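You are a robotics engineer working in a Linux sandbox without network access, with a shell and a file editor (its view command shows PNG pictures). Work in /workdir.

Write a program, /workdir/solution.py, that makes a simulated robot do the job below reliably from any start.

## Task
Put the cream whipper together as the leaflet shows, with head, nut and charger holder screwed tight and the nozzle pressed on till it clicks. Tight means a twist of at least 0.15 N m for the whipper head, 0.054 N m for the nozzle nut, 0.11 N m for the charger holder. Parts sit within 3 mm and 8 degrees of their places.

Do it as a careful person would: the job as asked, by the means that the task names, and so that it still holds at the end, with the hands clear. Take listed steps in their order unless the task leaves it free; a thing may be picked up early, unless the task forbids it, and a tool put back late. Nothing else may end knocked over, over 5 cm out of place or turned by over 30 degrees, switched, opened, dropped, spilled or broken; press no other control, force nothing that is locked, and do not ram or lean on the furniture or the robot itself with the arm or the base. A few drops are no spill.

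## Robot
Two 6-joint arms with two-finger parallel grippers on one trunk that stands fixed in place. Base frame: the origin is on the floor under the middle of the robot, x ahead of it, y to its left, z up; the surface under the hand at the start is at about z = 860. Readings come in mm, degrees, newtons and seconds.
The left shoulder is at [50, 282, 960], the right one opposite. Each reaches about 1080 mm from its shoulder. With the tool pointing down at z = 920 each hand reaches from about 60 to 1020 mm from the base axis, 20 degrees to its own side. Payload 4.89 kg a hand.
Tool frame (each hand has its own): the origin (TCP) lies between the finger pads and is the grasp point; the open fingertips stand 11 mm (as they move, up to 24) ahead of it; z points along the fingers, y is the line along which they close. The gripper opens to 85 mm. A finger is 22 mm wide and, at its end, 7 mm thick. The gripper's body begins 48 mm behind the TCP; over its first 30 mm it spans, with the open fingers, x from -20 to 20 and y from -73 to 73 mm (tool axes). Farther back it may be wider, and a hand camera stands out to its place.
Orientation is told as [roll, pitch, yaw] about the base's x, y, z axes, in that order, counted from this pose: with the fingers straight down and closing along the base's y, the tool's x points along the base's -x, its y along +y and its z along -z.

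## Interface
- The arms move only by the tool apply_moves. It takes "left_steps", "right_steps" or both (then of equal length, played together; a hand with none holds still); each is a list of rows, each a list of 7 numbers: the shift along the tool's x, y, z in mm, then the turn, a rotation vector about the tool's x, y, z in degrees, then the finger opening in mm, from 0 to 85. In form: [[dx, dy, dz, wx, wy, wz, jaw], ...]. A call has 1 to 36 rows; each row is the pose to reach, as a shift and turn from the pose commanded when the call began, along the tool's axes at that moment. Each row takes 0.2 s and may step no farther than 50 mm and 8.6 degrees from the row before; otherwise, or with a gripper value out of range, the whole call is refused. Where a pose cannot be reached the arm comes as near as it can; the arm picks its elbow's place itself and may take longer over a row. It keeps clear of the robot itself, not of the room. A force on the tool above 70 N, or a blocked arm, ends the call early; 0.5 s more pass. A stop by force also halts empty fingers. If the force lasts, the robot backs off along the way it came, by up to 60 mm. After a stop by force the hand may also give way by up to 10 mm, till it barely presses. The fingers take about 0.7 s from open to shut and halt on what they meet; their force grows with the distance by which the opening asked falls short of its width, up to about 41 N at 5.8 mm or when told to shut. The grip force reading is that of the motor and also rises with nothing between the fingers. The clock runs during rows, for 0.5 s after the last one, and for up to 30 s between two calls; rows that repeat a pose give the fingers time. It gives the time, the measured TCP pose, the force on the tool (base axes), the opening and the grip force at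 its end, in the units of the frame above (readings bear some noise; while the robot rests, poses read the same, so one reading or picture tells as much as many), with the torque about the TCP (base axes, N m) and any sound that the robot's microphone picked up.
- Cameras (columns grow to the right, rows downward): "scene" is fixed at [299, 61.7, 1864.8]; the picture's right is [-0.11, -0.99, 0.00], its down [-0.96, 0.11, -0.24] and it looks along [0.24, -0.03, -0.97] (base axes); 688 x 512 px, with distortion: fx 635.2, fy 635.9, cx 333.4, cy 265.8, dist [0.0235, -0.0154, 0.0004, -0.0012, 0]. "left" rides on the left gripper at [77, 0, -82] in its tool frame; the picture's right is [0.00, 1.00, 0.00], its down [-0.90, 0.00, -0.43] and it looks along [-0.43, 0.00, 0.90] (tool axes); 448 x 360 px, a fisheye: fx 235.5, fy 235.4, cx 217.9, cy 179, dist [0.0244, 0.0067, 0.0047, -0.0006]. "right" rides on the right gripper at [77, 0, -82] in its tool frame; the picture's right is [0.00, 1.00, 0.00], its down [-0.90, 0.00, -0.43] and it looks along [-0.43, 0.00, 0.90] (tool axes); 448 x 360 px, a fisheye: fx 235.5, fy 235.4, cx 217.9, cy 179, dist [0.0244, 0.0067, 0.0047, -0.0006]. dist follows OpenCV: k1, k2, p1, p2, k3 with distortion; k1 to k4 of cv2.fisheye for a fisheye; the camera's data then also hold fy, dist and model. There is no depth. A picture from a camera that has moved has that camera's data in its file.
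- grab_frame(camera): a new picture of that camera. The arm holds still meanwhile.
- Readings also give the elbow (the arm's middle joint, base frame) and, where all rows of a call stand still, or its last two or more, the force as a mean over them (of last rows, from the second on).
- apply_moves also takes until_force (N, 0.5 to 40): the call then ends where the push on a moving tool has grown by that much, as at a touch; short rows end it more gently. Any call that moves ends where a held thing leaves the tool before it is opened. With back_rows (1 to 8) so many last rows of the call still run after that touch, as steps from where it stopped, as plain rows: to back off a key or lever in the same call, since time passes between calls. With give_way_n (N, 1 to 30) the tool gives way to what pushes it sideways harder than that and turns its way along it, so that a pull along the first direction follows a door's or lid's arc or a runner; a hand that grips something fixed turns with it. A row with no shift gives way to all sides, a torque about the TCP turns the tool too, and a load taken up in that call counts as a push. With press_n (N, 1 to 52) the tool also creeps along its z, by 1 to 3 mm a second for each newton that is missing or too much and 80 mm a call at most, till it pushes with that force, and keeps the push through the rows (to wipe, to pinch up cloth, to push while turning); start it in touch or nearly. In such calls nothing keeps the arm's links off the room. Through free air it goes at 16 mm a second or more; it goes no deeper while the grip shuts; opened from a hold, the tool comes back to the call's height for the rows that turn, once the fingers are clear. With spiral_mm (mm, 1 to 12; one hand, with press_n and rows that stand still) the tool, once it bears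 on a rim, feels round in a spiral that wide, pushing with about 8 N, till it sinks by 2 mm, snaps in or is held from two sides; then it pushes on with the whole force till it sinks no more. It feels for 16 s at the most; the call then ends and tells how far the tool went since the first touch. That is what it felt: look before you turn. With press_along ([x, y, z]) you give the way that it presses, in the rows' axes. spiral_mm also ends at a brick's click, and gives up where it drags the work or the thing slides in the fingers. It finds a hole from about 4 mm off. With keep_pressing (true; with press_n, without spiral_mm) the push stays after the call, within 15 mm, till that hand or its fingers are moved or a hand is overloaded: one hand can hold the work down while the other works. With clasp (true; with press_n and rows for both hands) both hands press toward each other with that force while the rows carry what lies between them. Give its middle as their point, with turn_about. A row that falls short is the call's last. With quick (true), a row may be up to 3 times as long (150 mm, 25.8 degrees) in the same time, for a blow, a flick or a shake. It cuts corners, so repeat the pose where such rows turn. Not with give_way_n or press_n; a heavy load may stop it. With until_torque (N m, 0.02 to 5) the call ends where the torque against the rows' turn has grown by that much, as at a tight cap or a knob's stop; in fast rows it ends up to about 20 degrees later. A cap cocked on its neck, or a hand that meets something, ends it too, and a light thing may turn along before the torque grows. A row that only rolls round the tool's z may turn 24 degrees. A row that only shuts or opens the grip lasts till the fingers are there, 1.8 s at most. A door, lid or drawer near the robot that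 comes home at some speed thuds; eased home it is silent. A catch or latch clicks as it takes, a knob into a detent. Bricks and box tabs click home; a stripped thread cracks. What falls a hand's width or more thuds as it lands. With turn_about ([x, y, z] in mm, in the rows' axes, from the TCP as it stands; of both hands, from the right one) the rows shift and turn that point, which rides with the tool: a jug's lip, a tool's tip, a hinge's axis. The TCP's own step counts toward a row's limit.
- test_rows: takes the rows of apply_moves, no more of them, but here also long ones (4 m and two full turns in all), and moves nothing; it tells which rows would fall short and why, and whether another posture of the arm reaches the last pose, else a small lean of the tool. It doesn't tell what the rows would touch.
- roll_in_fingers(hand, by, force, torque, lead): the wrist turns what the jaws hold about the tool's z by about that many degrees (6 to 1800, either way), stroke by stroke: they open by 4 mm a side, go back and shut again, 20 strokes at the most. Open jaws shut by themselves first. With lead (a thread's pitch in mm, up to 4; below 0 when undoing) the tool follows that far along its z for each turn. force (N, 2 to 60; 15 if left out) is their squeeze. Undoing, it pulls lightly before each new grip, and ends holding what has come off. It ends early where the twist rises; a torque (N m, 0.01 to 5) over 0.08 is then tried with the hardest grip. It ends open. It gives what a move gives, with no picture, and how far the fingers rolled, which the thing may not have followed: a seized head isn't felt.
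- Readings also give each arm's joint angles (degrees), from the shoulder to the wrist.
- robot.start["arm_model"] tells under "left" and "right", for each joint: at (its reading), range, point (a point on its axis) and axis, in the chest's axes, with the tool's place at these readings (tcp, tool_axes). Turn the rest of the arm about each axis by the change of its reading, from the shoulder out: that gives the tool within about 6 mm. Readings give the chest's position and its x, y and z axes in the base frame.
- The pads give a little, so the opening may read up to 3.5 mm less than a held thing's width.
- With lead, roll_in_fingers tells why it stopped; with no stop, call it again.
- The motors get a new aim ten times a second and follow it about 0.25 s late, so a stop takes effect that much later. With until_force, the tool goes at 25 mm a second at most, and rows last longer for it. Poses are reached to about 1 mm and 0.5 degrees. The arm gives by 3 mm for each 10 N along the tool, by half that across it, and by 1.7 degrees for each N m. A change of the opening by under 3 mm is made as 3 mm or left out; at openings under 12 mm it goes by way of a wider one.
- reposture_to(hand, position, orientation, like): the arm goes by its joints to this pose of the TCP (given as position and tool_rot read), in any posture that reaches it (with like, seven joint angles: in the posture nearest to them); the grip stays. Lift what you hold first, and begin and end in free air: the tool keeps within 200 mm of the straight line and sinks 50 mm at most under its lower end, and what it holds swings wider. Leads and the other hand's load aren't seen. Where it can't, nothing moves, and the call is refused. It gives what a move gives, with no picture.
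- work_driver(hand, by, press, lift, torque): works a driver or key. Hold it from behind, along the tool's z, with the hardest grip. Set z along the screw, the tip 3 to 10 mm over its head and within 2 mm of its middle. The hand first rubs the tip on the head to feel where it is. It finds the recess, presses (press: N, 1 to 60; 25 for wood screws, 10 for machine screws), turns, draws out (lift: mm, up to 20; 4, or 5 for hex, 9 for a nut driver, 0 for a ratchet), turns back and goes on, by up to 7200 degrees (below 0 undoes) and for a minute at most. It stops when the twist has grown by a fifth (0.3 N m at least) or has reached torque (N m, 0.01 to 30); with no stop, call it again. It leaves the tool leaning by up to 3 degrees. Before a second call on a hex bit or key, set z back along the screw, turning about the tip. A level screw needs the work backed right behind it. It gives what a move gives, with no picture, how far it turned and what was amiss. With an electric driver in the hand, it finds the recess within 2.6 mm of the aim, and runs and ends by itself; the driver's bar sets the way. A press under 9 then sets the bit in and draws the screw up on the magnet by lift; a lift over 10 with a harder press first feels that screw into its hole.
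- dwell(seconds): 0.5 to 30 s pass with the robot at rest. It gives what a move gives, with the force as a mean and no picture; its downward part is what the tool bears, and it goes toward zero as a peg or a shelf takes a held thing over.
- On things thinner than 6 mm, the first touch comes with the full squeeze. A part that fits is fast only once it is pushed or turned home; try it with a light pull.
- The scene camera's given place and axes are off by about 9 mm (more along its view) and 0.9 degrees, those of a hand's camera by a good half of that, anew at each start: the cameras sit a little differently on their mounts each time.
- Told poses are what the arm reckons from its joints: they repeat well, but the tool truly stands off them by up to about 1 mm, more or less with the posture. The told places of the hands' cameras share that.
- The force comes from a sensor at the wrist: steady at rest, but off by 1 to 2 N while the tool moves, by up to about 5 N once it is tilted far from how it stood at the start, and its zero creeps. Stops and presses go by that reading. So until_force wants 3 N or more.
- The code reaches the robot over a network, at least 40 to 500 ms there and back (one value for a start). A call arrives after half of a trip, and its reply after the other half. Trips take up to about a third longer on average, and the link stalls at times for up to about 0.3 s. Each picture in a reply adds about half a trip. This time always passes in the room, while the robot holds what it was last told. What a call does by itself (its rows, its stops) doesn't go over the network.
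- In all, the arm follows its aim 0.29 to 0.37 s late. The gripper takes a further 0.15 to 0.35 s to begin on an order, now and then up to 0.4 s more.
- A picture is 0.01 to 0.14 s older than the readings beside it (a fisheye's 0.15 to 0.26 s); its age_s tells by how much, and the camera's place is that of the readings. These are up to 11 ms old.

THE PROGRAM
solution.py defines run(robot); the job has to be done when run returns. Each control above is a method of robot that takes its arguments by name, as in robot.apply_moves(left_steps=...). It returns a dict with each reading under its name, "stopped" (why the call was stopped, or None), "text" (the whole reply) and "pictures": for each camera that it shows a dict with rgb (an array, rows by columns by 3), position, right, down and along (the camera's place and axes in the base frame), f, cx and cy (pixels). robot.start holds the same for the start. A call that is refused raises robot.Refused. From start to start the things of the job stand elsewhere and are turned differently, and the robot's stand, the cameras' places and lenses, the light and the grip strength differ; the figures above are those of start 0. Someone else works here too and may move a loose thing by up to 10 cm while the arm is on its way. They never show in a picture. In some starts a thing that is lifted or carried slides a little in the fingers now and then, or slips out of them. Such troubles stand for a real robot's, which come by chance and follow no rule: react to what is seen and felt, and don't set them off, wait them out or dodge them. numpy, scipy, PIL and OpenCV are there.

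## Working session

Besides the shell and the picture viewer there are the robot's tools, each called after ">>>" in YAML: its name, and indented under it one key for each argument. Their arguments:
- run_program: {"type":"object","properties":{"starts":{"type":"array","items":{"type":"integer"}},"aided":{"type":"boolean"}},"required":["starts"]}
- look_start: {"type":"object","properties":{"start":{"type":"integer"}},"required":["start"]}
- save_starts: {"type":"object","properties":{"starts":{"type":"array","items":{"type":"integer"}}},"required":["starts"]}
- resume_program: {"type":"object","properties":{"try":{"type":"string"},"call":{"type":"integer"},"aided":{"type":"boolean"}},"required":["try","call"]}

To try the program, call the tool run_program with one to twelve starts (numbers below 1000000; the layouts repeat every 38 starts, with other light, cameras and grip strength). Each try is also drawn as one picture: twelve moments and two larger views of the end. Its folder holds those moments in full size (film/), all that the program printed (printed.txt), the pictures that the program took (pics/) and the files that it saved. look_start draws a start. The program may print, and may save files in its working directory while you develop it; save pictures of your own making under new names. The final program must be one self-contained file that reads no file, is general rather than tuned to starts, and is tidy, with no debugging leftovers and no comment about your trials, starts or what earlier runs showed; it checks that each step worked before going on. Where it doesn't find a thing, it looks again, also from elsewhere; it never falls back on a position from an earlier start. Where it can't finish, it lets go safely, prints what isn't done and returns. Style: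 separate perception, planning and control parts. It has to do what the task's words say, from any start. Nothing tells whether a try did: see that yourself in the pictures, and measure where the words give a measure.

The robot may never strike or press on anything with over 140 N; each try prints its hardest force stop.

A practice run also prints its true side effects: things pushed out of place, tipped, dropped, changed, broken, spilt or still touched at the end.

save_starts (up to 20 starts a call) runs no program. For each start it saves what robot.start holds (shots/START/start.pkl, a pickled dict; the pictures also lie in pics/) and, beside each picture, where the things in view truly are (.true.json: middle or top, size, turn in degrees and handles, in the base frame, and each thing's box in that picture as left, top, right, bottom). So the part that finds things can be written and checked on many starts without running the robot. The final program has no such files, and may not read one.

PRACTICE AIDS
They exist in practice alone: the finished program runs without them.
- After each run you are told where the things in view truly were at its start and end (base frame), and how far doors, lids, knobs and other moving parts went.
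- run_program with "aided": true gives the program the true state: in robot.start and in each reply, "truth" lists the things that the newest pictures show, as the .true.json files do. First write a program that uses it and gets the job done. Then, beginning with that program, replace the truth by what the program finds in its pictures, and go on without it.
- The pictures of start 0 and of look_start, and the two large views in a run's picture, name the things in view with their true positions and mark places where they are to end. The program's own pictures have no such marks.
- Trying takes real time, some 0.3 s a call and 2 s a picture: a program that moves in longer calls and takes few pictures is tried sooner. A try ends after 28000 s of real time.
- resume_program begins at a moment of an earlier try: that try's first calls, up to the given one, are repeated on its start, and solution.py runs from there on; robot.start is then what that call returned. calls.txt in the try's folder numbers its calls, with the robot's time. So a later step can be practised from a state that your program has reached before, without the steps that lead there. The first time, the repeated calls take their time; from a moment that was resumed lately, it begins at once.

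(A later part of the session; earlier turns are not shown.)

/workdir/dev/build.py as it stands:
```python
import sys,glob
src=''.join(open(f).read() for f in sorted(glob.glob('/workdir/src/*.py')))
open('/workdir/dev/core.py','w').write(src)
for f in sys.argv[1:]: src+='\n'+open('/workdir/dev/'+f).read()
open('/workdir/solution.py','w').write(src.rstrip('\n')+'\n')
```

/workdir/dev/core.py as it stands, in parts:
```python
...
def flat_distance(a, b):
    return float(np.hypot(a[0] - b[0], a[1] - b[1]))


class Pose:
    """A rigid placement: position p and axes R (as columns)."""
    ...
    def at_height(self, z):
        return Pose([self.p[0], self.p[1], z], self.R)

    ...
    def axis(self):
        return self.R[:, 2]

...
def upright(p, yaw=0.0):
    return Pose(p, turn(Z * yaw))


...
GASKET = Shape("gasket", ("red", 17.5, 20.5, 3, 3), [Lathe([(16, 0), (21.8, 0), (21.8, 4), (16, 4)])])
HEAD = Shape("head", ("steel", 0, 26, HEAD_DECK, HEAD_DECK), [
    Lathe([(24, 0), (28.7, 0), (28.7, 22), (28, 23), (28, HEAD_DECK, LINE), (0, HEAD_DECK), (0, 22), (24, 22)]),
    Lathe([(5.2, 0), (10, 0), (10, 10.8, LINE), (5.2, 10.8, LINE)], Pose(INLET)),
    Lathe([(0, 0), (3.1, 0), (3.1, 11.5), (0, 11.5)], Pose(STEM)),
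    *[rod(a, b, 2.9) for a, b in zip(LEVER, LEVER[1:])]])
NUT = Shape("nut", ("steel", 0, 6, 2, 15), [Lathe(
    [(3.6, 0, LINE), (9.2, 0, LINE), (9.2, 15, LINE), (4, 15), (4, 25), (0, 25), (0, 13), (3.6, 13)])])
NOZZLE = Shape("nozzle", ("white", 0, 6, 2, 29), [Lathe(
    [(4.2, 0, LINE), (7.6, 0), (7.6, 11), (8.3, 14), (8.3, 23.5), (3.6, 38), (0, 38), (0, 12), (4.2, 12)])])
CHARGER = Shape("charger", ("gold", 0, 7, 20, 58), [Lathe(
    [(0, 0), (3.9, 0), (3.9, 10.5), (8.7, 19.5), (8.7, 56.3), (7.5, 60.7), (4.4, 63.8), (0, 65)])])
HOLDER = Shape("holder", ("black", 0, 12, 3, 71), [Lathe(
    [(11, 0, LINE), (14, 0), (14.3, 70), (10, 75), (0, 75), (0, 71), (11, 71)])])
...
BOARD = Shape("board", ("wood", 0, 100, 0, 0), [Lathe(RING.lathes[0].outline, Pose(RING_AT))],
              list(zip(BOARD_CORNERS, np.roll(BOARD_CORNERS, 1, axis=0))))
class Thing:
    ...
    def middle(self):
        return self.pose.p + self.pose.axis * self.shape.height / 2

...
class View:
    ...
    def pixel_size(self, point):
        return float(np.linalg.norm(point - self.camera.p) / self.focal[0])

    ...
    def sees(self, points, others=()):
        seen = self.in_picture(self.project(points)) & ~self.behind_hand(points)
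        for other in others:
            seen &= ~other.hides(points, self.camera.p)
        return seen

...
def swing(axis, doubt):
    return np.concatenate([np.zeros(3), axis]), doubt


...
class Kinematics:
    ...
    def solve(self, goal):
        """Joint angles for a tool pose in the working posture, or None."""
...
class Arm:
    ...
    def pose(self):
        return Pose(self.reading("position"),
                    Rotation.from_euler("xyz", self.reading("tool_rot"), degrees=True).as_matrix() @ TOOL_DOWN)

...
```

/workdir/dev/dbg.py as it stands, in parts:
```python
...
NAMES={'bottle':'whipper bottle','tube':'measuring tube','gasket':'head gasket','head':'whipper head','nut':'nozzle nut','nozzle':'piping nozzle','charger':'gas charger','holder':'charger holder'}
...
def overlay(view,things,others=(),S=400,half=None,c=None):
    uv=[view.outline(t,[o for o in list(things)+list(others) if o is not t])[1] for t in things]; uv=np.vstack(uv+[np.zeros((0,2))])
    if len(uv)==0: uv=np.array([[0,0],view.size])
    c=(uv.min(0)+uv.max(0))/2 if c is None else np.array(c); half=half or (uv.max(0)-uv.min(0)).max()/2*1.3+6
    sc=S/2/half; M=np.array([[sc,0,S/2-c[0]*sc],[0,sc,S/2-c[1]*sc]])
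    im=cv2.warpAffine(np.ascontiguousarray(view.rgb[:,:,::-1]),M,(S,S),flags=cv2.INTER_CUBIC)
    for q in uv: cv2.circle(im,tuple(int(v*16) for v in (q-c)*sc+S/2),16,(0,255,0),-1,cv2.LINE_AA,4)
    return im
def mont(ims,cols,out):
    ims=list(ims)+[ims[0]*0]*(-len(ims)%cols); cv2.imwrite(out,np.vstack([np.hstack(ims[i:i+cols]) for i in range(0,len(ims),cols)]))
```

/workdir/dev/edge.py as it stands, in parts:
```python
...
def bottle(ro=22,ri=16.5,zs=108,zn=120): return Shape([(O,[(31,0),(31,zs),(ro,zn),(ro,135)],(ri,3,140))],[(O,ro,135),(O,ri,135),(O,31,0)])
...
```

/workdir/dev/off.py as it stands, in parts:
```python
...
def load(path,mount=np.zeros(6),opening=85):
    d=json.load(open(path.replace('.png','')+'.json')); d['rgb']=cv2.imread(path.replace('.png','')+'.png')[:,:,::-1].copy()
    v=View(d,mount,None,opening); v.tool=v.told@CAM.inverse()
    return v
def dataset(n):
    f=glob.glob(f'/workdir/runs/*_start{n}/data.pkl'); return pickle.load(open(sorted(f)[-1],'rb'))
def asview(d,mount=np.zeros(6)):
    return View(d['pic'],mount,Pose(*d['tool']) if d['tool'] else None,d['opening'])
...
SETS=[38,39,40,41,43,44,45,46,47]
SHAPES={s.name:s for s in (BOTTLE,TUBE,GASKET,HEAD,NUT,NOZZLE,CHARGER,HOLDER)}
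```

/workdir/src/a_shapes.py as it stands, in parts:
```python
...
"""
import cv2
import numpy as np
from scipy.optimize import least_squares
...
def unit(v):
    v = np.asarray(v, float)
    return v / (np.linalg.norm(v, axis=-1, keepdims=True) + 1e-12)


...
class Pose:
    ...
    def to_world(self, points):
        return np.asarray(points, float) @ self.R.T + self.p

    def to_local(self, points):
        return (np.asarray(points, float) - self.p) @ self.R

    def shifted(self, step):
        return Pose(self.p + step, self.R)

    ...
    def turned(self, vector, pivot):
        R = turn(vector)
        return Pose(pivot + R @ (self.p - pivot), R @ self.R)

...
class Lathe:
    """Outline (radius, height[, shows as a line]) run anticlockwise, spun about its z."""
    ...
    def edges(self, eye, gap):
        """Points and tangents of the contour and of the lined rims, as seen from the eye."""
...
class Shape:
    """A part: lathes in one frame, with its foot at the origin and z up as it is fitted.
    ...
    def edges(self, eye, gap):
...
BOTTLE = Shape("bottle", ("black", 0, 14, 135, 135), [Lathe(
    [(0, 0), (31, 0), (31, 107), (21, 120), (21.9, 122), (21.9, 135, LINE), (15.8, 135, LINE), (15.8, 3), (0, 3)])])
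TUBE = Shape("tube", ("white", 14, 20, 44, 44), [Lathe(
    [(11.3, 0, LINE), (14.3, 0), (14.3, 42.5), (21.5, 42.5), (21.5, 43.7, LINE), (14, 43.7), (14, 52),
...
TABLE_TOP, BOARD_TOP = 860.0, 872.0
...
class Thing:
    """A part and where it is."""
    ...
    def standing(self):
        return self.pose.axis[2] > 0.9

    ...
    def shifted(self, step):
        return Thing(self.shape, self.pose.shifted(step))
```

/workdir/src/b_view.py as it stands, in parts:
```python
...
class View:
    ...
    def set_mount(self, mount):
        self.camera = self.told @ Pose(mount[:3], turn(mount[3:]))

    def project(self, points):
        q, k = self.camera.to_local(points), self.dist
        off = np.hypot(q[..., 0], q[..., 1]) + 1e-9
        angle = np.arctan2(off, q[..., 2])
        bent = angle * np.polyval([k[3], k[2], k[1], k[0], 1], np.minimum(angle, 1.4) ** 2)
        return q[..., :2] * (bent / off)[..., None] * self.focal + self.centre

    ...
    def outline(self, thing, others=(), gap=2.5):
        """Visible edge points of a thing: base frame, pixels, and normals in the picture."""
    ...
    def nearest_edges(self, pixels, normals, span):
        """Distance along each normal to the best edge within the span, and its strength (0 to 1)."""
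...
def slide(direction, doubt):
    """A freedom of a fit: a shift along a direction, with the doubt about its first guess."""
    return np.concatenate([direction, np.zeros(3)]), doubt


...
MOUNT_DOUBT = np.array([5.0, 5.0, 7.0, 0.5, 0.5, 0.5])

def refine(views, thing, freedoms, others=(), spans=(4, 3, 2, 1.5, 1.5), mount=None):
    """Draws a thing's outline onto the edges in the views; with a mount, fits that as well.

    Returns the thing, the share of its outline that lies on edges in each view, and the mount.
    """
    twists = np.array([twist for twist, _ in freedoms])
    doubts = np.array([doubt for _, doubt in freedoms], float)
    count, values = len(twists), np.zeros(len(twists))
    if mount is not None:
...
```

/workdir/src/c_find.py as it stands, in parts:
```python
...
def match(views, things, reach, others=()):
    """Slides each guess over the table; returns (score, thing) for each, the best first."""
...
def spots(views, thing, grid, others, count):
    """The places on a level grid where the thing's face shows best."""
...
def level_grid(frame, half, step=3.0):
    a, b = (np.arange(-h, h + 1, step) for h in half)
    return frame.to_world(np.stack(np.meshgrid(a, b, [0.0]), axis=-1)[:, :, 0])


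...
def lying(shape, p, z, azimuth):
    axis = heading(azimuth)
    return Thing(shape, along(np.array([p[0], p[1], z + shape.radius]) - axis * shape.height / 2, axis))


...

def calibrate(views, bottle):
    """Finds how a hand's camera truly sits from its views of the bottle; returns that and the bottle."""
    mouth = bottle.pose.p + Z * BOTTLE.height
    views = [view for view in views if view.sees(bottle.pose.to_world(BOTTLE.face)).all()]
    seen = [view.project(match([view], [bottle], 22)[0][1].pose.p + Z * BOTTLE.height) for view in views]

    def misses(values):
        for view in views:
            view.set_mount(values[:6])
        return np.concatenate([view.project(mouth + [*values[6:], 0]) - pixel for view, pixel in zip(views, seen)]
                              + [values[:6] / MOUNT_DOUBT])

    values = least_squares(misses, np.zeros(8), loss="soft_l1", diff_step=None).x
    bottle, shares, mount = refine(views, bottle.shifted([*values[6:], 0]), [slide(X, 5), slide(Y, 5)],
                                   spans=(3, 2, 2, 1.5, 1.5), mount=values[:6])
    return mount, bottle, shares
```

View /workdir/dev/a.jpg

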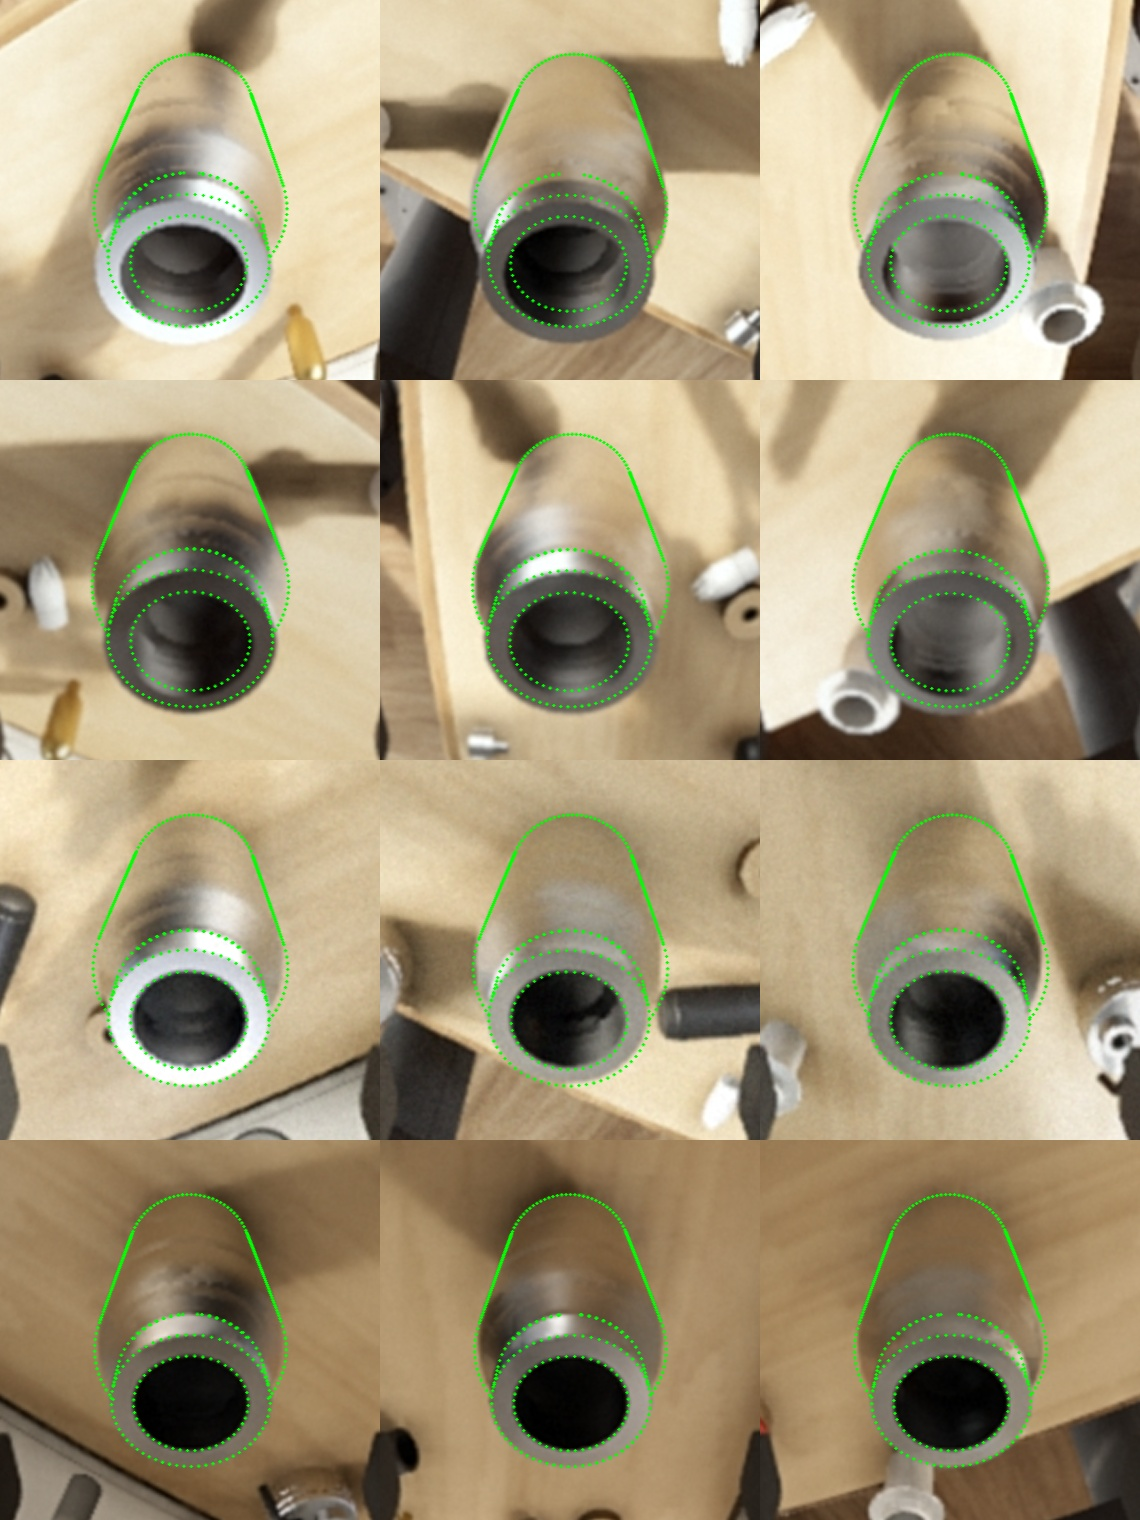

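```bash
cd /workdir && python3 - <<'E'
import re
s=open('src/b_view.py').read()
i=s.index('def refine(')
s=s[:i]+'''def refine(views, things, freedoms, others=(), spans=(4, 3, 2, 1.5, 1.5), mount=None):
    """Draws the things' outlines onto the edges in the views; given a mount, fits that as well.

    Returns the things, the share of each outline that lies on edges, and the mount.
    """
    twists = np.array([twist for twist, _ in freedoms])
    count, doubts = len(twists), np.tile([doubt for _, doubt in freedoms], len(things)).astype(float)
    values, shared = np.zeros(len(doubts)), []
    if mount is not None:
        shared = list(len(values) + np.arange(6))
        doubts, values = np.concatenate([doubts, MOUNT_DOUBT]), np.concatenate([values, mount])
    stiffness = np.diag(1.0 / doubts ** 2)

    def placed(i, x):
        move = x[i * count:(i + 1) * count] @ twists
        return Thing(things[i].shape, things[i].pose.turned(move[3:], things[i].middle).shifted(move[:3]))

    def aim(view, x):
        if shared:
            view.set_mount(x[shared])

    for span in spans:
        normal_matrix, gradient, tally = stiffness.copy(), -stiffness @ values, np.zeros((2, len(things)))
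        for i, view in itertools.product(range(len(things)), views):
            aim(view, values)
            thing, free = placed(i, values), list(range(i * count, (i + 1) * count)) + shared
            points, pixels, normals = view.outline(thing, [o for o in others if o.shape is not thing.shape])
            if len(points) < 6:
                continue
            offsets, strength = view.nearest_edges(pixels, normals, span)
            tally[:, i] += np.sum(strength * np.exp(-0.5 * (offsets / 0.7) ** 2)), len(points)
            weights, local, columns = strength / (1 + (offsets / (0.3 * span)) ** 2), thing.pose.to_local(points), []
            for nudge in 0.01 * np.eye(len(values))[free]:
                aim(view, values + nudge)
                moved = view.project(placed(i, values + nudge).pose.to_world(local))
                columns.append(((moved - pixels) * normals).sum(axis=1) / 0.01)
            jacobian = np.column_stack(columns)
            normal_matrix[np.ix_(free, free)] += jacobian.T @ (jacobian * weights[:, None])
            gradient[free] += jacobian.T @ (weights * offsets)
        values = values + np.linalg.solve(normal_matrix, gradient)
    for view in views:
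        aim(view, values)
    return [placed(i, values) for i in range(len(things))], tally[0] / (tally[1] + 1), values[shared]

'''
open('src/b_view.py','w').write(s)
s=open('src/a_shapes.py').read()
s=s.replace('import cv2\n','import itertools\n\nimport cv2\n')
s=s.replace('TUBE = Shape(','''MOUTH = Shape("mouth", ("black", 0, 14, 0, 0), [Lathe([(15.8, 0), (21.9, 0), (21.9, 0.2), (15.8, 0.2)])])
TUBE = Shape(''')
open('src/a_shapes.py','w').write(s)
s=open('src/c_find.py').read()
i=s.index('def calibrate(')
s=s[:i]+'''def calibrate(views, bottle):
    """Finds how a hand's camera truly sits from views of the bottle's mouth all round.

    Returns that mount, the bottle, and the share of the mouth's outline that lies on edges.
    """
    mouth = standing(MOUTH, bottle.pose.p, BOARD_TOP + BOTTLE.height)
    fits = [[match([view], [mouth.shifted(unit(view.camera.p - mouth.middle) * nearer)], 26)[0] for view in views]
            for nearer in range(-16, 17, 4)]
    best = max(fits, key=lambda fit: sum(score for score, _ in fit))
    seen = [view.camera.to_local(thing.pose.p) for view, (_, thing) in zip(views, best)]

    def misses(values):
        for view in views:
            view.set_mount(values[:6])
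        true = mouth.pose.p + [*values[6:], 0]
        return np.concatenate([view.camera.to_local(true) - point for view, point in zip(views, seen)]
                              + [values[:6] / MOUNT_DOUBT / 2])

    values = least_squares(misses, np.zeros(8), loss="soft_l1").x
    (mouth,), (share,), mount = refine(views, [mouth.shifted([*values[6:], 0])], [slide(X, 5), slide(Y, 5)],
                                       spans=(3, 2, 2, 1.5, 1.5), mount=values[:6])
    return mount, standing(BOTTLE, mouth.pose.p, BOARD_TOP), share
'''
open('src/c_find.py','w').write(s)
E
python3 dev/build.py; cat > dev/t2.py <<'E'
exec(open('/workdir/dev/off.py').read())
M={}; ims=[]
for n in SETS:
    D=dataset(n); T=D[-1]['truth']; b=T['dairy board']; c=T['whipper bottle']['centre']; M[n]={}
    for arm in('left','right'):
        t0=time.time()
        vs=[asview(d) for d in D if d['tag']=='bottle' and d['arm']==arm]
        mount,bt,sh=calibrate(vs,standing(BOTTLE,np.add(c,[6,-7,0]),872)); M[n][arm]=mount
        print(n,arm[0],mount,bt.pose.p[:2]-c[:2],round(sh,2),round(time.time()-t0,1))
        if n in(44,46): ims+=[overlay(v,[bt],S=300) for v in vs]
pickle.dump(M,open('dev/mounts.pkl','wb')); mont(ims,6,'dev/a.jpg')
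E
python3 dev/t2.py
```

```text
38 l [-4.67 -0.2  -2.36 -0.2   0.08  0.11] [-0.11  0.05] 0.91 0.7
38 r [-2.19 -1.6  -2.88 -0.18  0.13  0.09] [-0.06  0.48] 0.9 0.6
39 l [-0.18 -2.82  2.68 -0.11  0.2   0.1 ] [-0.17 -0.13] 0.88 0.6
39 r [-1.31  0.03  6.73 -0.17 -0.13 -0.05] [0.11 0.24] 0.85 0.6
40 l [ 1.6   0.08 -4.43 -0.38 -0.04 -0.05] [0.66 0.46] 0.86 0.6
40 r [ 7.59 -3.52 -3.28 -0.01  0.47  0.11] [0.78 0.19] 0.89 0.6
41 l [-2.85 -1.34  3.66 -0.46  0.01  0.07] [-0.38 -0.28] 0.82 0.6
41 r [ 7.37 -3.04  0.83 -0.21 -0.09 -0.15] [ 0.2  -0.38] 0.9 0.6
43 l [ 3.41  6.05 -7.08 -0.5   0.06 -0.02] [-0.63  0.07] 0.8 0.6
43 r [ 4.51  1.79  3.18 -0.36  0.1  -0.02] [-0.4   0.36] 0.86 0.6
44 l [ 3.46 -3.63 13.38 -0.18  0.5   0.19] [-0.47 -0.02] 0.81 0.6
44 r [ 1.62 -1.02 11.18 -0.28  0.23  0.09] [-0.71  0.05] 0.7 0.6
45 l [-2.9  -4.01  2.9   0.17 -0.09 -0.05] [-0.49  0.88] 0.86 0.6
45 r [-1.01 -4.27 -3.39 -0.27 -0.04 -0.01] [0.24 0.26] 0.88 0.6
46 l [ 3.74  0.19 -9.41 -0.31  0.33  0.1 ] [ 0.12 -0.29] 0.87 0.6
46 r [-0.22 -1.66 -5.36 -0.27  0.05  0.03] [ 0.17 -0.74] 0.86 0.6
47 l [-0.52 -0.83 -0.43 -0.13  0.22  0.09] [-0.01 -0.01] 0.87 0.6
47 r [ 0.78  2.44  7.29 -0.32  0.07  0.03] [-0.23 -0.61] 0.85 0.6
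```

View /workdir/dev/a.jpg

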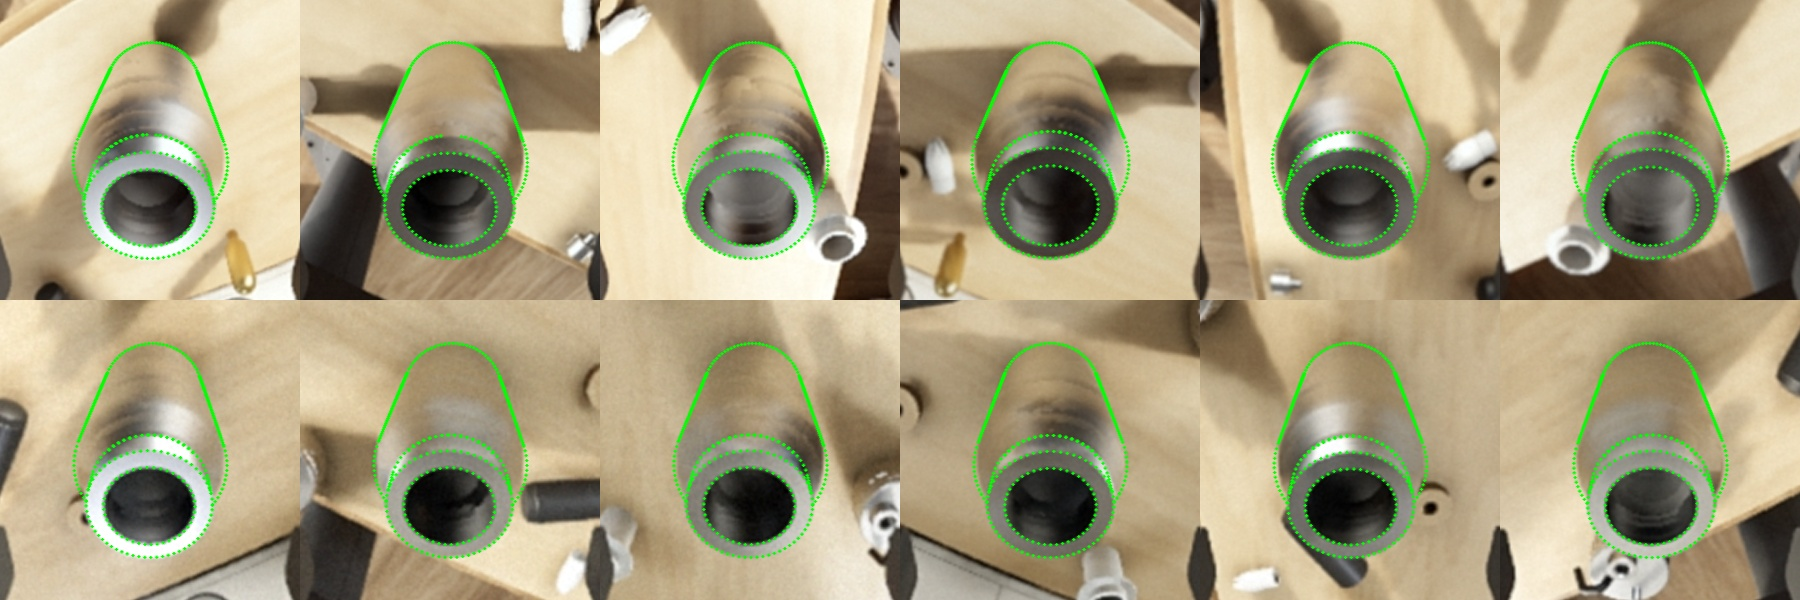

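```bash
cd /workdir && sed -i 's/range(-16, 17, 4)/range(-24, 25, 4)/' src/c_find.py && cat > dev/t2.py <<'E'
exec(open('/workdir/dev/off.py').read())
M=pickle.load(open('dev/mounts.pkl','rb')); ims=[]
def guesses(shape,p,z,step=20):
    if shape is HEAD: return [standing(shape,p,z,y) for y in range(0,360,step)]
    if shape is GASKET: return [standing(shape,p,z+18)]
    if shape in(TUBE,CHARGER,BOTTLE): return [standing(shape,p,z)]
    return [lying(shape,p,z,a) for a in range(0,360,step)]
for n in SETS:
    D=dataset(n); T=D[-1]['truth']; b=T['dairy board']; board=upright([*b['centre'][:2],872],b['yaw']+90)
    vs=[asview(d,M[n][d['arm']]) for d in D if d['tag'] in('survey','bottle')]
    grid=level_grid(board,(165,420)); found=[Thing(BOARD,board)][:0]
    for shape in (BOTTLE,HEAD,TUBE,GASKET,HOLDER,CHARGER,NOZZLE,NUT):
        t0=time.time(); c=T[NAMES[shape.name]]['centre']
        r=[match(vs,guesses(shape,s,872,30),10,found)[0] for s in spots(vs,guesses(shape,grid[0,0],872)[0],grid,found,4)]
        txt=' '.join(f"{s:.2f}{'*' if flat_distance(t.middle,c)<14 else ' '}" for s,t in r)
        best=max(r,key=lambda x:x[0])[1]; found.append(best)
        print(n,f'{shape.name:8s}',txt,best.middle[:2]-c[:2],round(time.time()-t0,1))
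E
python3 dev/build.py; python3 dev/t2.py
```

```text
38 bottle   0.66* 0.23  0.27  0.22  [-0.3   0.94] 0.2
38 head     0.21  0.23  0.24  0.20  [  93.41 -353.17] 2.0
38 tube     0.17  0.16  0.17  0.15  [263.5   54.44] 0.3
38 gasket   0.75* [ 0.71 -0.71] 0.2
38 holder   0.83* 0.26  0.21  0.14  [0.83 0.61] 1.1
38 charger  0.56* 0.04  0.12  0.12  [ 1.06 -0.32] 0.2
38 nozzle   0.23  0.34  0.30  0.30  [284.57 225.54] 1.1
38 nut      0.30  0.34  0.28  0.42* [1.45 0.52] 0.9
39 bottle   0.63* 0.21  -0.04  0.29  [ 0.16 -0.27] 0.2
39 head     0.53* 0.17  0.19  0.17  [-8.53  0.42] 2.0
39 tube     0.13  0.09  0.14* 0.09  [-1.06  9.48] 0.2
39 gasket   0.85* 0.07  0.14  0.09  [-0.06 -1.37] 0.2
39 holder   0.25  0.64* 0.28  0.21  [ 2.71 -0.49] 1.1
39 charger  0.56* 0.07  0.07  0.07  [ 0.32 -0.16] 0.2
39 nozzle   0.59* 0.29  0.23  0.24  [0.82 0.56] 1.0
39 nut      0.28  0.24  0.16  0.30* [1.82 0.66] 0.9
40 bottle   0.65* 0.20  0.28  0.15  [1.37 0.15] 0.2
40 head     0.47* 0.17  0.19  0.16  [-8.95  1.38] 2.1
40 tube     0.11  0.11  0.19  0.10  [ 66.44 347.08] 0.2
40 gasket   0.83* [0.24 0.45] 0.2
40 holder   0.59* 0.14  0.22  0.21  [0.35 0.51] 0.9
40 charger  0.47* 0.07  0.07  0.07  [-0.2 -0.2] 0.2
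40 nozzle   0.56* 0.22  0.19  0.33  [3.63 1.79] 1.0
40 nut      0.38* 0.27  0.25  0.25  [ 0.24 -0.83] 1.0
41 bottle   0.66* 0.24  0.20  0.29  [-0.47 -0.03] 0.2
41 head     0.49* 0.20  0.18  0.20  [-0.98 -7.78] 1.7
41 tube     0.13  0.13  0.14  0.15  [ 210.97 -264.79] 0.2
41 gasket   0.81* 0.07  0.07  [ 0.18 -0.98] 0.2
41 holder   0.49* 0.24  0.31  0.11  [-2.84  3.24] 0.9
41 charger  0.51* 0.04  [-0.26 -0.73] 0.2
41 nozzle   0.68* 0.34  0.30  0.19  [-1.49 -0.1 ] 1.0
41 nut      0.25  0.29  0.25  0.39* [-1.87  1.  ] 0.9
43 bottle   0.63* 0.15  0.32  0.13  [0.01 0.85] 0.2
43 head     0.43* 0.21  0.21  0.21  [-9.86 -1.85] 1.8
43 tube     0.14  0.11  0.37* 0.16  [ 5.22 -0.33] 0.2
43 gasket   0.85* 0.10  0.17  0.06  [-0.78  0.18] 0.2
43 holder   0.45* 0.24  0.25  0.18  [ 0.64 -0.33] 1.0
43 charger  0.59* 0.13  0.07  0.07  [0.72 0.79] 0.2
43 nozzle   0.63* 0.26  0.27  0.17  [ 2.1  -0.08] 0.9
43 nut      0.27  0.43* 0.28  0.22  [-0.86  0.57] 0.9
44 bottle   0.63* 0.26  0.16  0.16  [-0.84 -0.23] 0.2
44 head     0.45* 0.20  0.21  0.21  [-4.62  4.9 ] 1.7
44 tube     0.15  0.18  0.15  0.05  [244.97 -63.74] 0.3
44 gasket   0.69* 0.11  0.09  [ 0.36 -0.92] 0.2
44 holder   0.75* 0.34  0.32  0.22  [ 1.88 -1.61] 0.9
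44 charger  0.59* 0.04  0.08  0.07  [0.75 0.01] 0.2
44 nozzle   0.70* 0.31  0.30  0.28  [ 0.44 -0.34] 1.1
44 nut      0.40* 0.26  0.27  0.23  [-0.47  0.05] 1.0
45 bottle   0.63* 0.17  0.28  0.25  [ 0.   -0.16] 0.2
45 head     0.52* 0.21  0.18  0.22  [-1.91  5.36] 2.0
45 tube     0.14  0.12  0.10  0.15  [282.15 -12.32] 0.2
45 gasket   0.86* [0.68 0.54] 0.2
45 holder   0.74* 0.26  0.24  0.19  [-1.11  0.44] 1.1
45 charger  0.51* 0.04  0.04  0.11  [0.54 0.  ] 0.2
45 nozzle   0.61* 0.30  0.27  0.20  [ 1.   -1.32] 1.0
45 nut      0.27  0.31  0.34* 0.23  [-1.6 -1. ] 1.0
46 bottle   0.65* 0.19  0.23  0.09  [ 0.03 -1.12] 0.2
46 head     0.48* 0.22  0.26  0.17  [-0.94 -8.34] 1.8
46 tube     0.26  0.14  0.19  0.17  [ 39.2  233.39] 0.2
46 gasket   0.81* [-0.47 -0.73] 0.2
46 holder   0.62* 0.28  0.09  0.15  [-1.19 -2.31] 1.1
46 charger  0.61* 0.06  0.16  0.12  [ 0.93 -1.02] 0.2
46 nozzle   0.31  0.60* 0.36  0.28  [ 0.51 -1.33] 1.0
46 nut      0.27  0.23  0.37* 0.30  [ 0.23 -2.22] 0.9
47 bottle   0.65* 0.22  0.26  0.30  [-0.47 -0.12] 0.2
47 head     0.56* 0.20  0.20  0.17  [6.18 3.62] 1.9
47 tube     0.18  0.13  0.14  0.13  [ 154.4  -277.58] 0.2
47 gasket   0.86* 0.23  [-0.48  0.1 ] 0.2
47 holder   0.70* 0.32  0.21  0.24  [-0.39  2.05] 0.9
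47 charger  0.52* 0.02  0.09  [-0.54 -0.02] 0.2
47 nozzle   0.62* 0.20  0.17  0.17  [1.82 1.12] 1.1
47 nut      0.32* 0.29  0.29  0.25  [ 1.3  -0.98] 0.9
```

```bash
cd /workdir && cat > dev/t3.py <<'E'
exec(open('/workdir/dev/off.py').read())
M=pickle.load(open('dev/mounts.pkl','rb')); ims=[]
for n in SETS:
    D=dataset(n); T=D[-1]['truth']; row=[]
    for name in('nut','nozzle'):
        c=np.array(T[NAMES[name]]['centre'])
        vs=[asview(d,M[n][d['arm']]) for d in D if d['tag'] in('survey','bottle')]
        vs=sorted([v for v in vs if v.sees(c[None])[0]],key=lambda v:v.pixel_size(c))[:3]
        vs+=[asview(d,M[n][d['arm']]) for d in D if d['tag']==name]
        for v in vs:
            u=v.project(c); h=26/v.pixel_size(c); sc=80/h
            row.append(cv2.warpAffine(np.ascontiguousarray(v.rgb[:,:,::-1]),np.array([[sc,0,80-u[0]*sc],[0,sc,80-u[1]*sc]]),(160,160),flags=cv2.INTER_CUBIC))
    ims+=row+[row[0]*0]*(10-len(row))
mont(ims,10,'dev/a.jpg')
E
python3 dev/t3.py
```

```text
(no output)
```

View /workdir/dev/a.jpg

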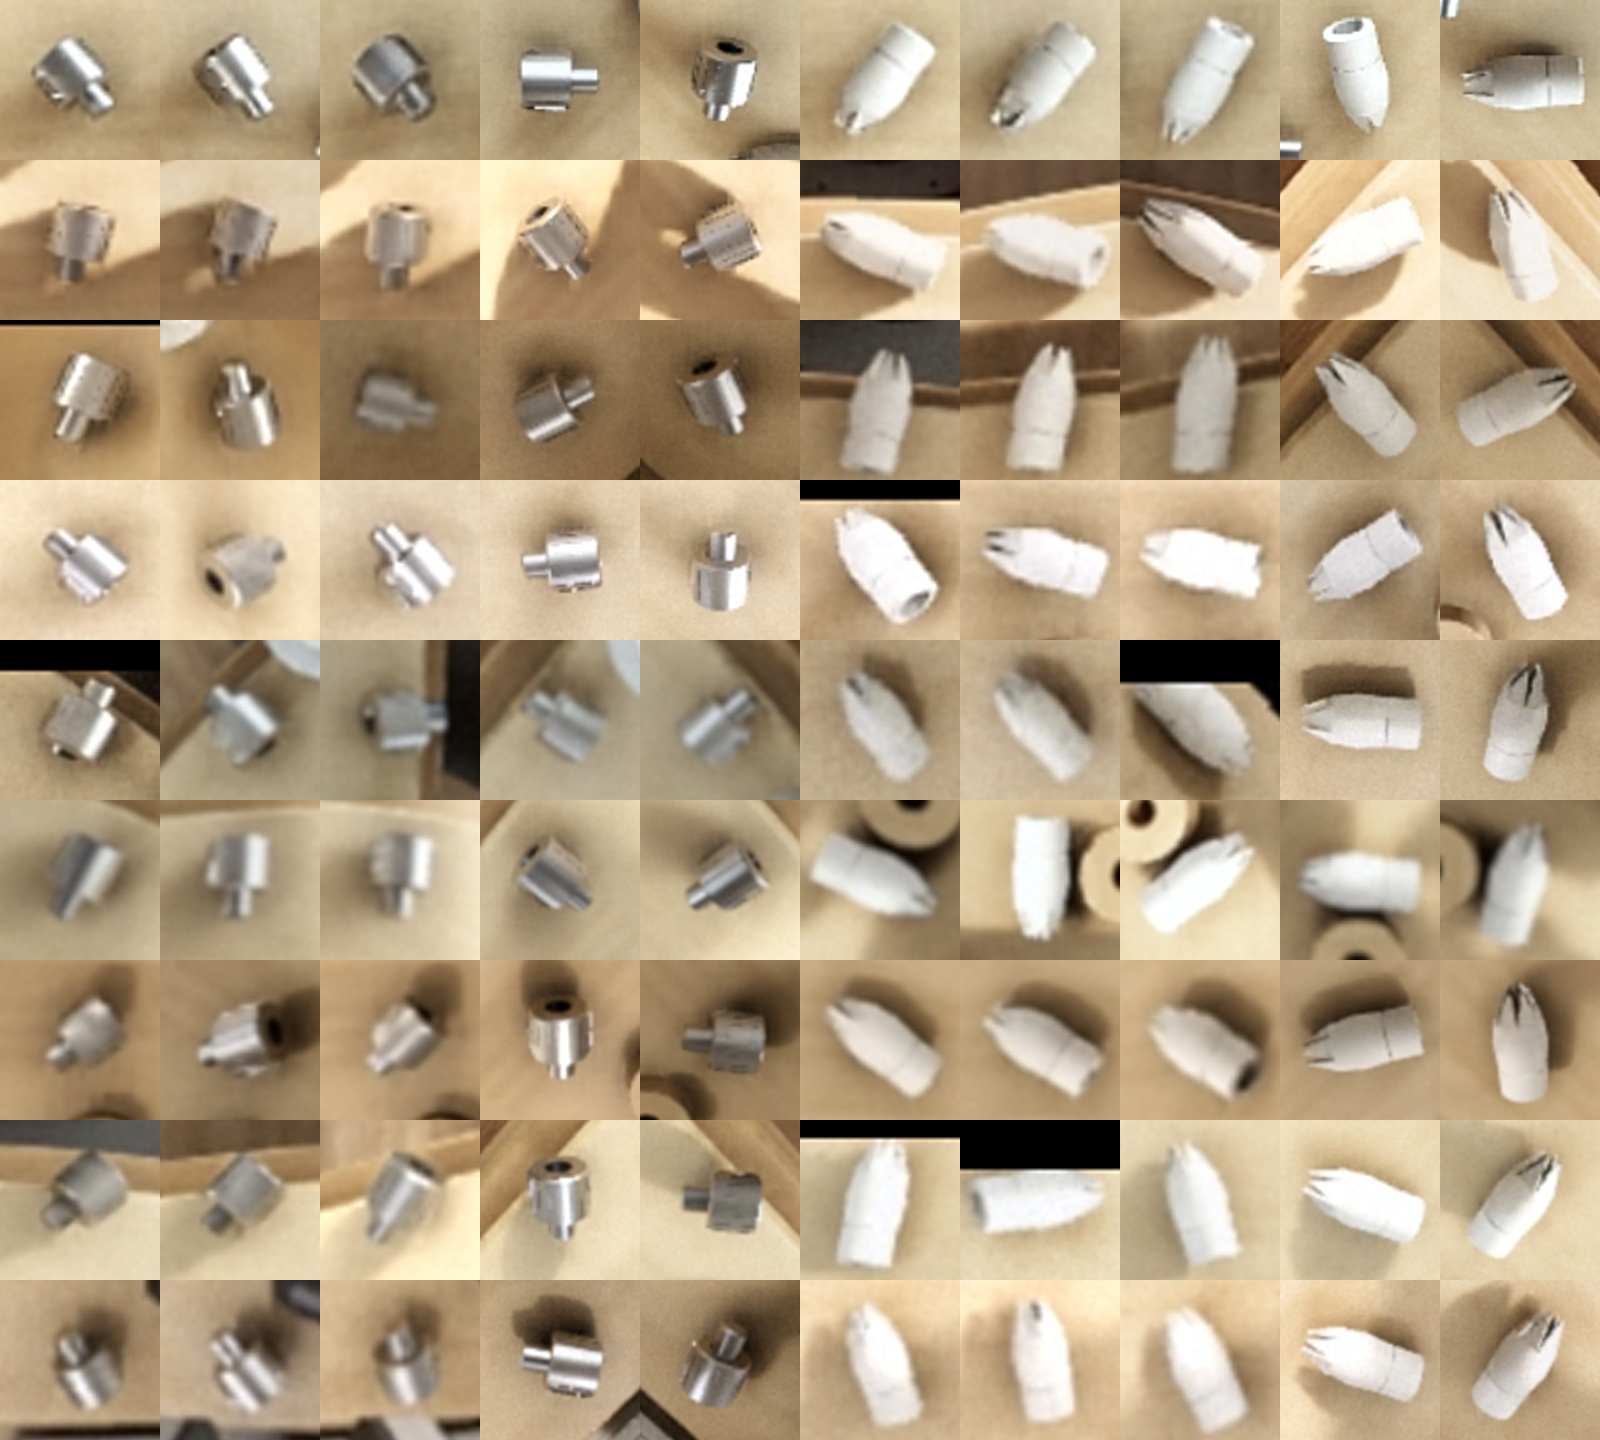

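```bash
cd /workdir && cat > dev/gt.py <<'E'
exec(open('/workdir/dev/off.py').read())
M=pickle.load(open('dev/mounts.pkl','rb')); G={}
XY=[slide(X,5),slide(Y,5)]
def guesses(shape,p,z,step=20):
    if shape is HEAD: return [standing(shape,p,z,y) for y in range(0,360,step)]
    if shape is GASKET: return [standing(shape,p,z+18)]
    if shape in(TUBE,CHARGER,BOTTLE): return [standing(shape,p,z)]
    return [lying(shape,p,z,a) for a in range(0,360,step)]
for n in SETS:
    D=dataset(n); T=D[-1]['truth']; G[n]={}; b=T['dairy board']; board=upright([*b['centre'][:2],872],b['yaw']+90)
    for arm in('left','right'):
        vs=[asview(d,M[n][arm]) for d in D if d['arm']==arm]
        ths=[standing(MOUTH,T[NAMES['bottle']]['centre'],1007),standing(GASKET,T[NAMES['gasket']]['centre'],890),standing(TUBE,T[NAMES['tube']]['centre'],872)]
        oth=[standing(BOTTLE,T[NAMES['bottle']]['centre'],872),standing(HEAD,T[NAMES['head']]['centre'],872)]
        oth[0].shape=BOTTLE
        t6,s6,m6=refine([v for v,d in zip(vs,[d for d in D if d['arm']==arm]) if d['tag'] in('survey','bottle')],ths,XY,oth[1:],mount=M[n][arm])
        t,s,m=refine(vs,ths,XY,oth[1:],mount=M[n][arm]); M[n][arm]=m
        print(n,arm[0],m6,m-m6,s6,[np.round(a.pose.p[:2]-b_.pose.p[:2],1).tolist() for a,b_ in zip(t6,ths)])
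    for name,shape in SHAPES.items():
        if name=='bottle': G[n][name]=t[0].pose.at_height(872); continue
        vs=[asview(d,M[n][d['arm']]) for d in D if d['tag']==name]
        r=match(vs,guesses(shape,T[NAMES[name]]['centre'],872,10),10)
        fr=XY+([swing(Z,10)] if len(r)>1 else [])
        (t1,),(s,),_=refine(vs,[r[0][1]],fr); G[n][name]=t1.pose
        flip=[sc for sc,t_ in r if t_.pose.axis@r[0][1].pose.axis<-.8]
        print('    ',name,round(r[0][0],2),flip and round(flip[0],2),round(s,2),t1.middle[:2]-T[NAMES[name]]['centre'][:2],end=';')
    print()
pickle.dump(M,open('dev/mounts2.pkl','wb')); pickle.dump({n:{k:(p.p,p.R) for k,p in g.items()} for n,g in G.items()},open('dev/gt.pkl','wb'))
E
python3 dev/gt.py | sed 's/    */ /g'
```

```text
38 l [-4.73  0.28 -2.59  0.01  0.11  0.08] [-0.03  0.06  0.08  0.02  0.01 -0.02] [0.88 0.88 0.74] [[-0.1, 0.1], [0.1, 0.2], [-0.6, 0.7]]
38 r [-2.5  -0.61 -3.2 0.23  0.3 0.32] [-0.16 -0.11 -0.1  -0.05  0.04 -0.09] [0.89 0.95 0.76] [[-0.1, 0.5], [-0.3, 1.0], [-0.6, 1.2]]
 tube 0.64 [] 0.71 [-0.78  0.93]; gasket 0.88 [] 0.92 [0.11 0.22]; head 0.56 [] 0.54 [7.7  2.56]; nut 0.49 0.36 0.62 [0.21 0.76]; nozzle 0.63 0.46 0.69 [-0.11  0.61]; charger 0.6 [] 0.75 [-0.07 -0.46]; holder 0.83 0.74 0.73 [-0.19  0.67];
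39 l [-0.66 -1.94  2.22  0.28  0.39  0.01] [-0.04  0.11  0.16  0.02  0. 0.01] [0.86 0.93 0.7 ] [[-0.1, -0.2], [-0.1, -0.3], [-0.7, -0.4]]
39 r [-1.17  0.59  6.57  0.08 -0.15  0.26] [ 0.12 -0.04 -0.16 -0.01 -0.03 -0.02] [0.84 0.95 0.7 ] [[0.1, 0.2], [0.2, 0.1], [-0.4, -0.1]]
 tube 0.6 [] 0.65 [-0.34 -0.07]; gasket 0.88 [] 0.9 [-0.13 -0.05]; head 0.55 [] 0.57 [-8.53  0.14]; nut 0.45 0.33 0.59 [ 0.94 -0.53]; nozzle 0.64 0.48 0.6 [0.08 0.54]; charger 0.6 [] 0.77 [0.82 0.29]; holder 0.56 0.53 0.61 [1.32 0.13];
40 l [ 2.24 -0.13 -4.23 -0.48 -0.3  -0.11] [-0.06 -0.05 -0.11 -0.01  0.01 -0.01] [0.89 0.92 0.73] [[0.7, 0.5], [-0.4, 0.1], [-0.3, 1.0]]
40 r [ 6.91 -2.69 -3.5 0.34  0.71 -0.09] [-0.06 -0.02 -0.21 -0.01  0.03  0.  ] [0.88 0.85 0.72] [[0.8, 0.2], [0.8, 0.4], [0.5, 0.5]]
 tube 0.61 [] 0.66 [0.55 0.45]; gasket 0.89 [] 0.9 [-0.4 0.29]; head 0.58 [] 0.6 [-8.3  -0.43]; nut 0.43 0.29 0.42 [-0.15 -0.4 ]; nozzle 0.7 0.45 0.72 [0.7  0.22]; charger 0.58 [] 0.78 [-0.09  0.1 ]; holder 0.73 0.71 0.75 [0.94 0.49];
41 l [-3.36 -1.45  3.99 -0.53  0.18 -0.32] [ 0.03 -0.01 -0.05 -0.01  0.01 -0.  ] [0.82 0.92 0.69] [[-0.4, -0.3], [-0.6, -0.8], [-0.9, 0.5]]
41 r [ 8.04 -3.21  1.34 -0.29 -0.36 -0.11] [-0.05 -0.06 -0.09 -0.02  0.02 -0.03] [0.89 0.93 0.74] [[0.2, -0.4], [0.1, -1.2], [-0.2, 0.2]]
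 tube 0.59 [] 0.65 [-0.89  0.54]; gasket 0.89 [] 0.91 [-0.65 -0.74]; head 0.59 [] 0.57 [ 0.55 -8.16]; nut 0.48 0.34 0.55 [-0.14  0.08]; nozzle 0.72 0.55 0.68 [-0.26 -0.56]; charger 0.57 [] 0.76 [-0.23 -0.29]; holder 0.69 0.65 0.54 [ 0.14 -0.85];
43 l [ 4.46  6.33 -7.08 -0.39 -0.34  0.23] [ 0.01  0.03  0.11 -0. 0.01  0.03] [0.8  0.93 0.7 ] [[-0.6, 0.1], [-0.7, -0.5], [-0.1, 0.0]]
43 r [ 4.71  1.85  3.31 -0.34  0.02  0.05] [-0.04 -0.03 -0.02 -0.01  0.01 -0.02] [0.84 0.9  0.81] [[-0.4, 0.4], [-0.2, 0.0], [0.2, 0.5]]
 tube 0.65 [] 0.61 [-0.14  0.22]; gasket 0.88 [] 0.87 [-0.35 -0.57]; head 0.57 [] 0.52 [-8.32 -1.87]; nut 0.42 0.32 0.51 [-1.24 -0.16]; nozzle 0.66 0.45 0.63 [ 0.01 -0.37]; charger 0.61 [] 0.8 [-0.2  -0.01]; holder 0.66 0.64 0.72 [-0.38  0.11];
44 l [ 2.95 -3.91 13.4  -0.3 0.71 -0.02] [ 0.1 0.13  0.08  0.02 -0.04 -0.01] [0.81 0.87 0.65] [[-0.5, -0.0], [-0.3, 0.2], [0.3, 0.9]]
44 r [ 1.48 -0.52 11.67 -0.07  0.36  0.33] [-0.01 -0.19 -0.07 -0.06 -0.01 -0.04] [0.67 0.8  0.58] [[-0.7, -0.0], [0.3, -0.6], [0.1, 1.1]]
 tube 0.58 [] 0.59 [0.2  0.89]; gasket 0.83 [] 0.91 [-0.34  0.23]; head 0.6 [] 0.58 [-5.04  6.3 ]; nut 0.42 0.32 0.42 [-0.5 0.89]; nozzle 0.76 0.58 0.68 [ 0.42 -0.33]; charger 0.58 [] 0.71 [ 0.47 -0.27]; holder 0.69 0.58 0.58 [ 0.5  -0.66];
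45 l [-3.55 -3.45  3.37  0.38  0.18 -0.18] [-0.36 -0.32 -0.87 -0.09  0.1  -0.07] [0.85 0.9  0.79] [[-0.4, 0.9], [0.1, -0.1], [0.1, -0.4]]
45 r [-0.32 -4.36 -3.08 -0.31 -0.29  0.14] [ 0.04  0.03 -0.01  0.01 -0.01  0.02] [0.88 0.9  0.75] [[0.2, 0.3], [0.6, 0.2], [0.3, -0.8]]
 tube 0.64 [] 0.73 [-0.73 -0.49]; gasket 0.88 [] 0.88 [-0.34  0.32]; head 0.63 [] 0.59 [-1.04  8.08]; nut 0.46 0.37 0.55 [ 0.06 -0.05]; nozzle 0.63 0.44 0.62 [0.19 0.33]; charger 0.53 [] 0.73 [0.61 0.49]; holder 0.78 0.71 0.61 [0.54 0.23];
46 l [ 3.01 -0.18 -9.14 -0.46  0.61  0.02] [-0.01  0.08 -0.06 -0.01 -0.02 -0.02] [0.85 0.89 0.71] [[0.2, -0.3], [0.3, -0.5], [0.5, 0.1]]
46 r [ 0.24 -1.98 -5. -0.42 -0.1 0.25] [ 0.06  0. -0.2 0.01 -0.02  0.02] [0.86 0.92 0.77] [[0.2, -0.8], [1.0, -1.5], [0.7, -0.4]]
 tube 0.67 [] 0.6 [0.17 0.27]; gasket 0.89 [] 0.92 [ 0.06 -0.43]; head 0.58 [] 0.59 [-1.57 -8.02]; nut 0.53 0.44 0.57 [ 0.67 -0.44]; nozzle 0.73 0.46 0.67 [0.5  0.06]; charger 0.62 [] 0.82 [ 0.63 -0.42]; holder 0.82 0.77 0.76 [ 1.26 -1.38];
47 l [-0.51 -0.79 -0.29 -0.13  0.21  0.18] [-0.2  -0.14 -0.34 -0.01  0.1  -0.07] [0.86 0.87 0.69] [[-0.0, 0.1], [-0.1, 0.4], [0.2, -0.0]]
47 r [ 1.3 2.41  7.36 -0.35 -0.08  0.66] [0. 0. 0. 0. 0. 0.] [0.86 0.9  0.52] [[-0.2, -0.6], [-0.0, 0.0], [0.0, -0.6]]
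 tube 0.64 [] 0.73 [0.31 0.11]; gasket 0.9 [] 0.88 [-0.26  0.77]; head 0.59 [] 0.63 [7.51 3.62]; nut 0.43 0.35 0.54 [-0.52 -0.2 ]; nozzle 0.72 0.45 0.64 [-0.05  0.57]; charger 0.6 [] 0.83 [0.07 0.54]; holder 0.71 0.65 0.55 [0.04 0.1 ];
```

```bash
cd /workdir && cat > dev/t3.py <<'E'
exec(open('/workdir/dev/off.py').read())
M=pickle.load(open('dev/mounts2.pkl','rb')); G=pickle.load(open('dev/gt.pkl','rb')); ims=[]
name=sys.argv[1]; gam=float(sys.argv[2])
for n in SETS:
    D=dataset(n); t=Thing(SHAPES[name],Pose(*G[n][name]))
    for v in [asview(d,M[n][d['arm']]) for d in D if d['tag']==name]:
        v.rgb=(255*(v.rgb/255)**gam).astype(np.uint8)
        im=overlay(v,[t],S=300) if len(sys.argv)>3 else None
        if im is None:
            uv=v.outline(t)[1]; u=(uv.min(0)+uv.max(0))/2; sc=150/((uv.max(0)-uv.min(0)).max()*.6+4)
            im=cv2.warpAffine(np.ascontiguousarray(v.rgb[:,:,::-1]),np.array([[sc,0,150-u[0]*sc],[0,sc,150-u[1]*sc]]),(300,300),flags=cv2.INTER_CUBIC)
            q=(v.project(t.pose.p)-u)*sc+150; cv2.circle(im,(int(q[0]),int(q[1])),3,(0,0,255),-1)
        ims.append(im)
mont(ims,6,'dev/a.jpg')
E
python3 dev/t3.py holder 0.6
```

```text
(no output)
```

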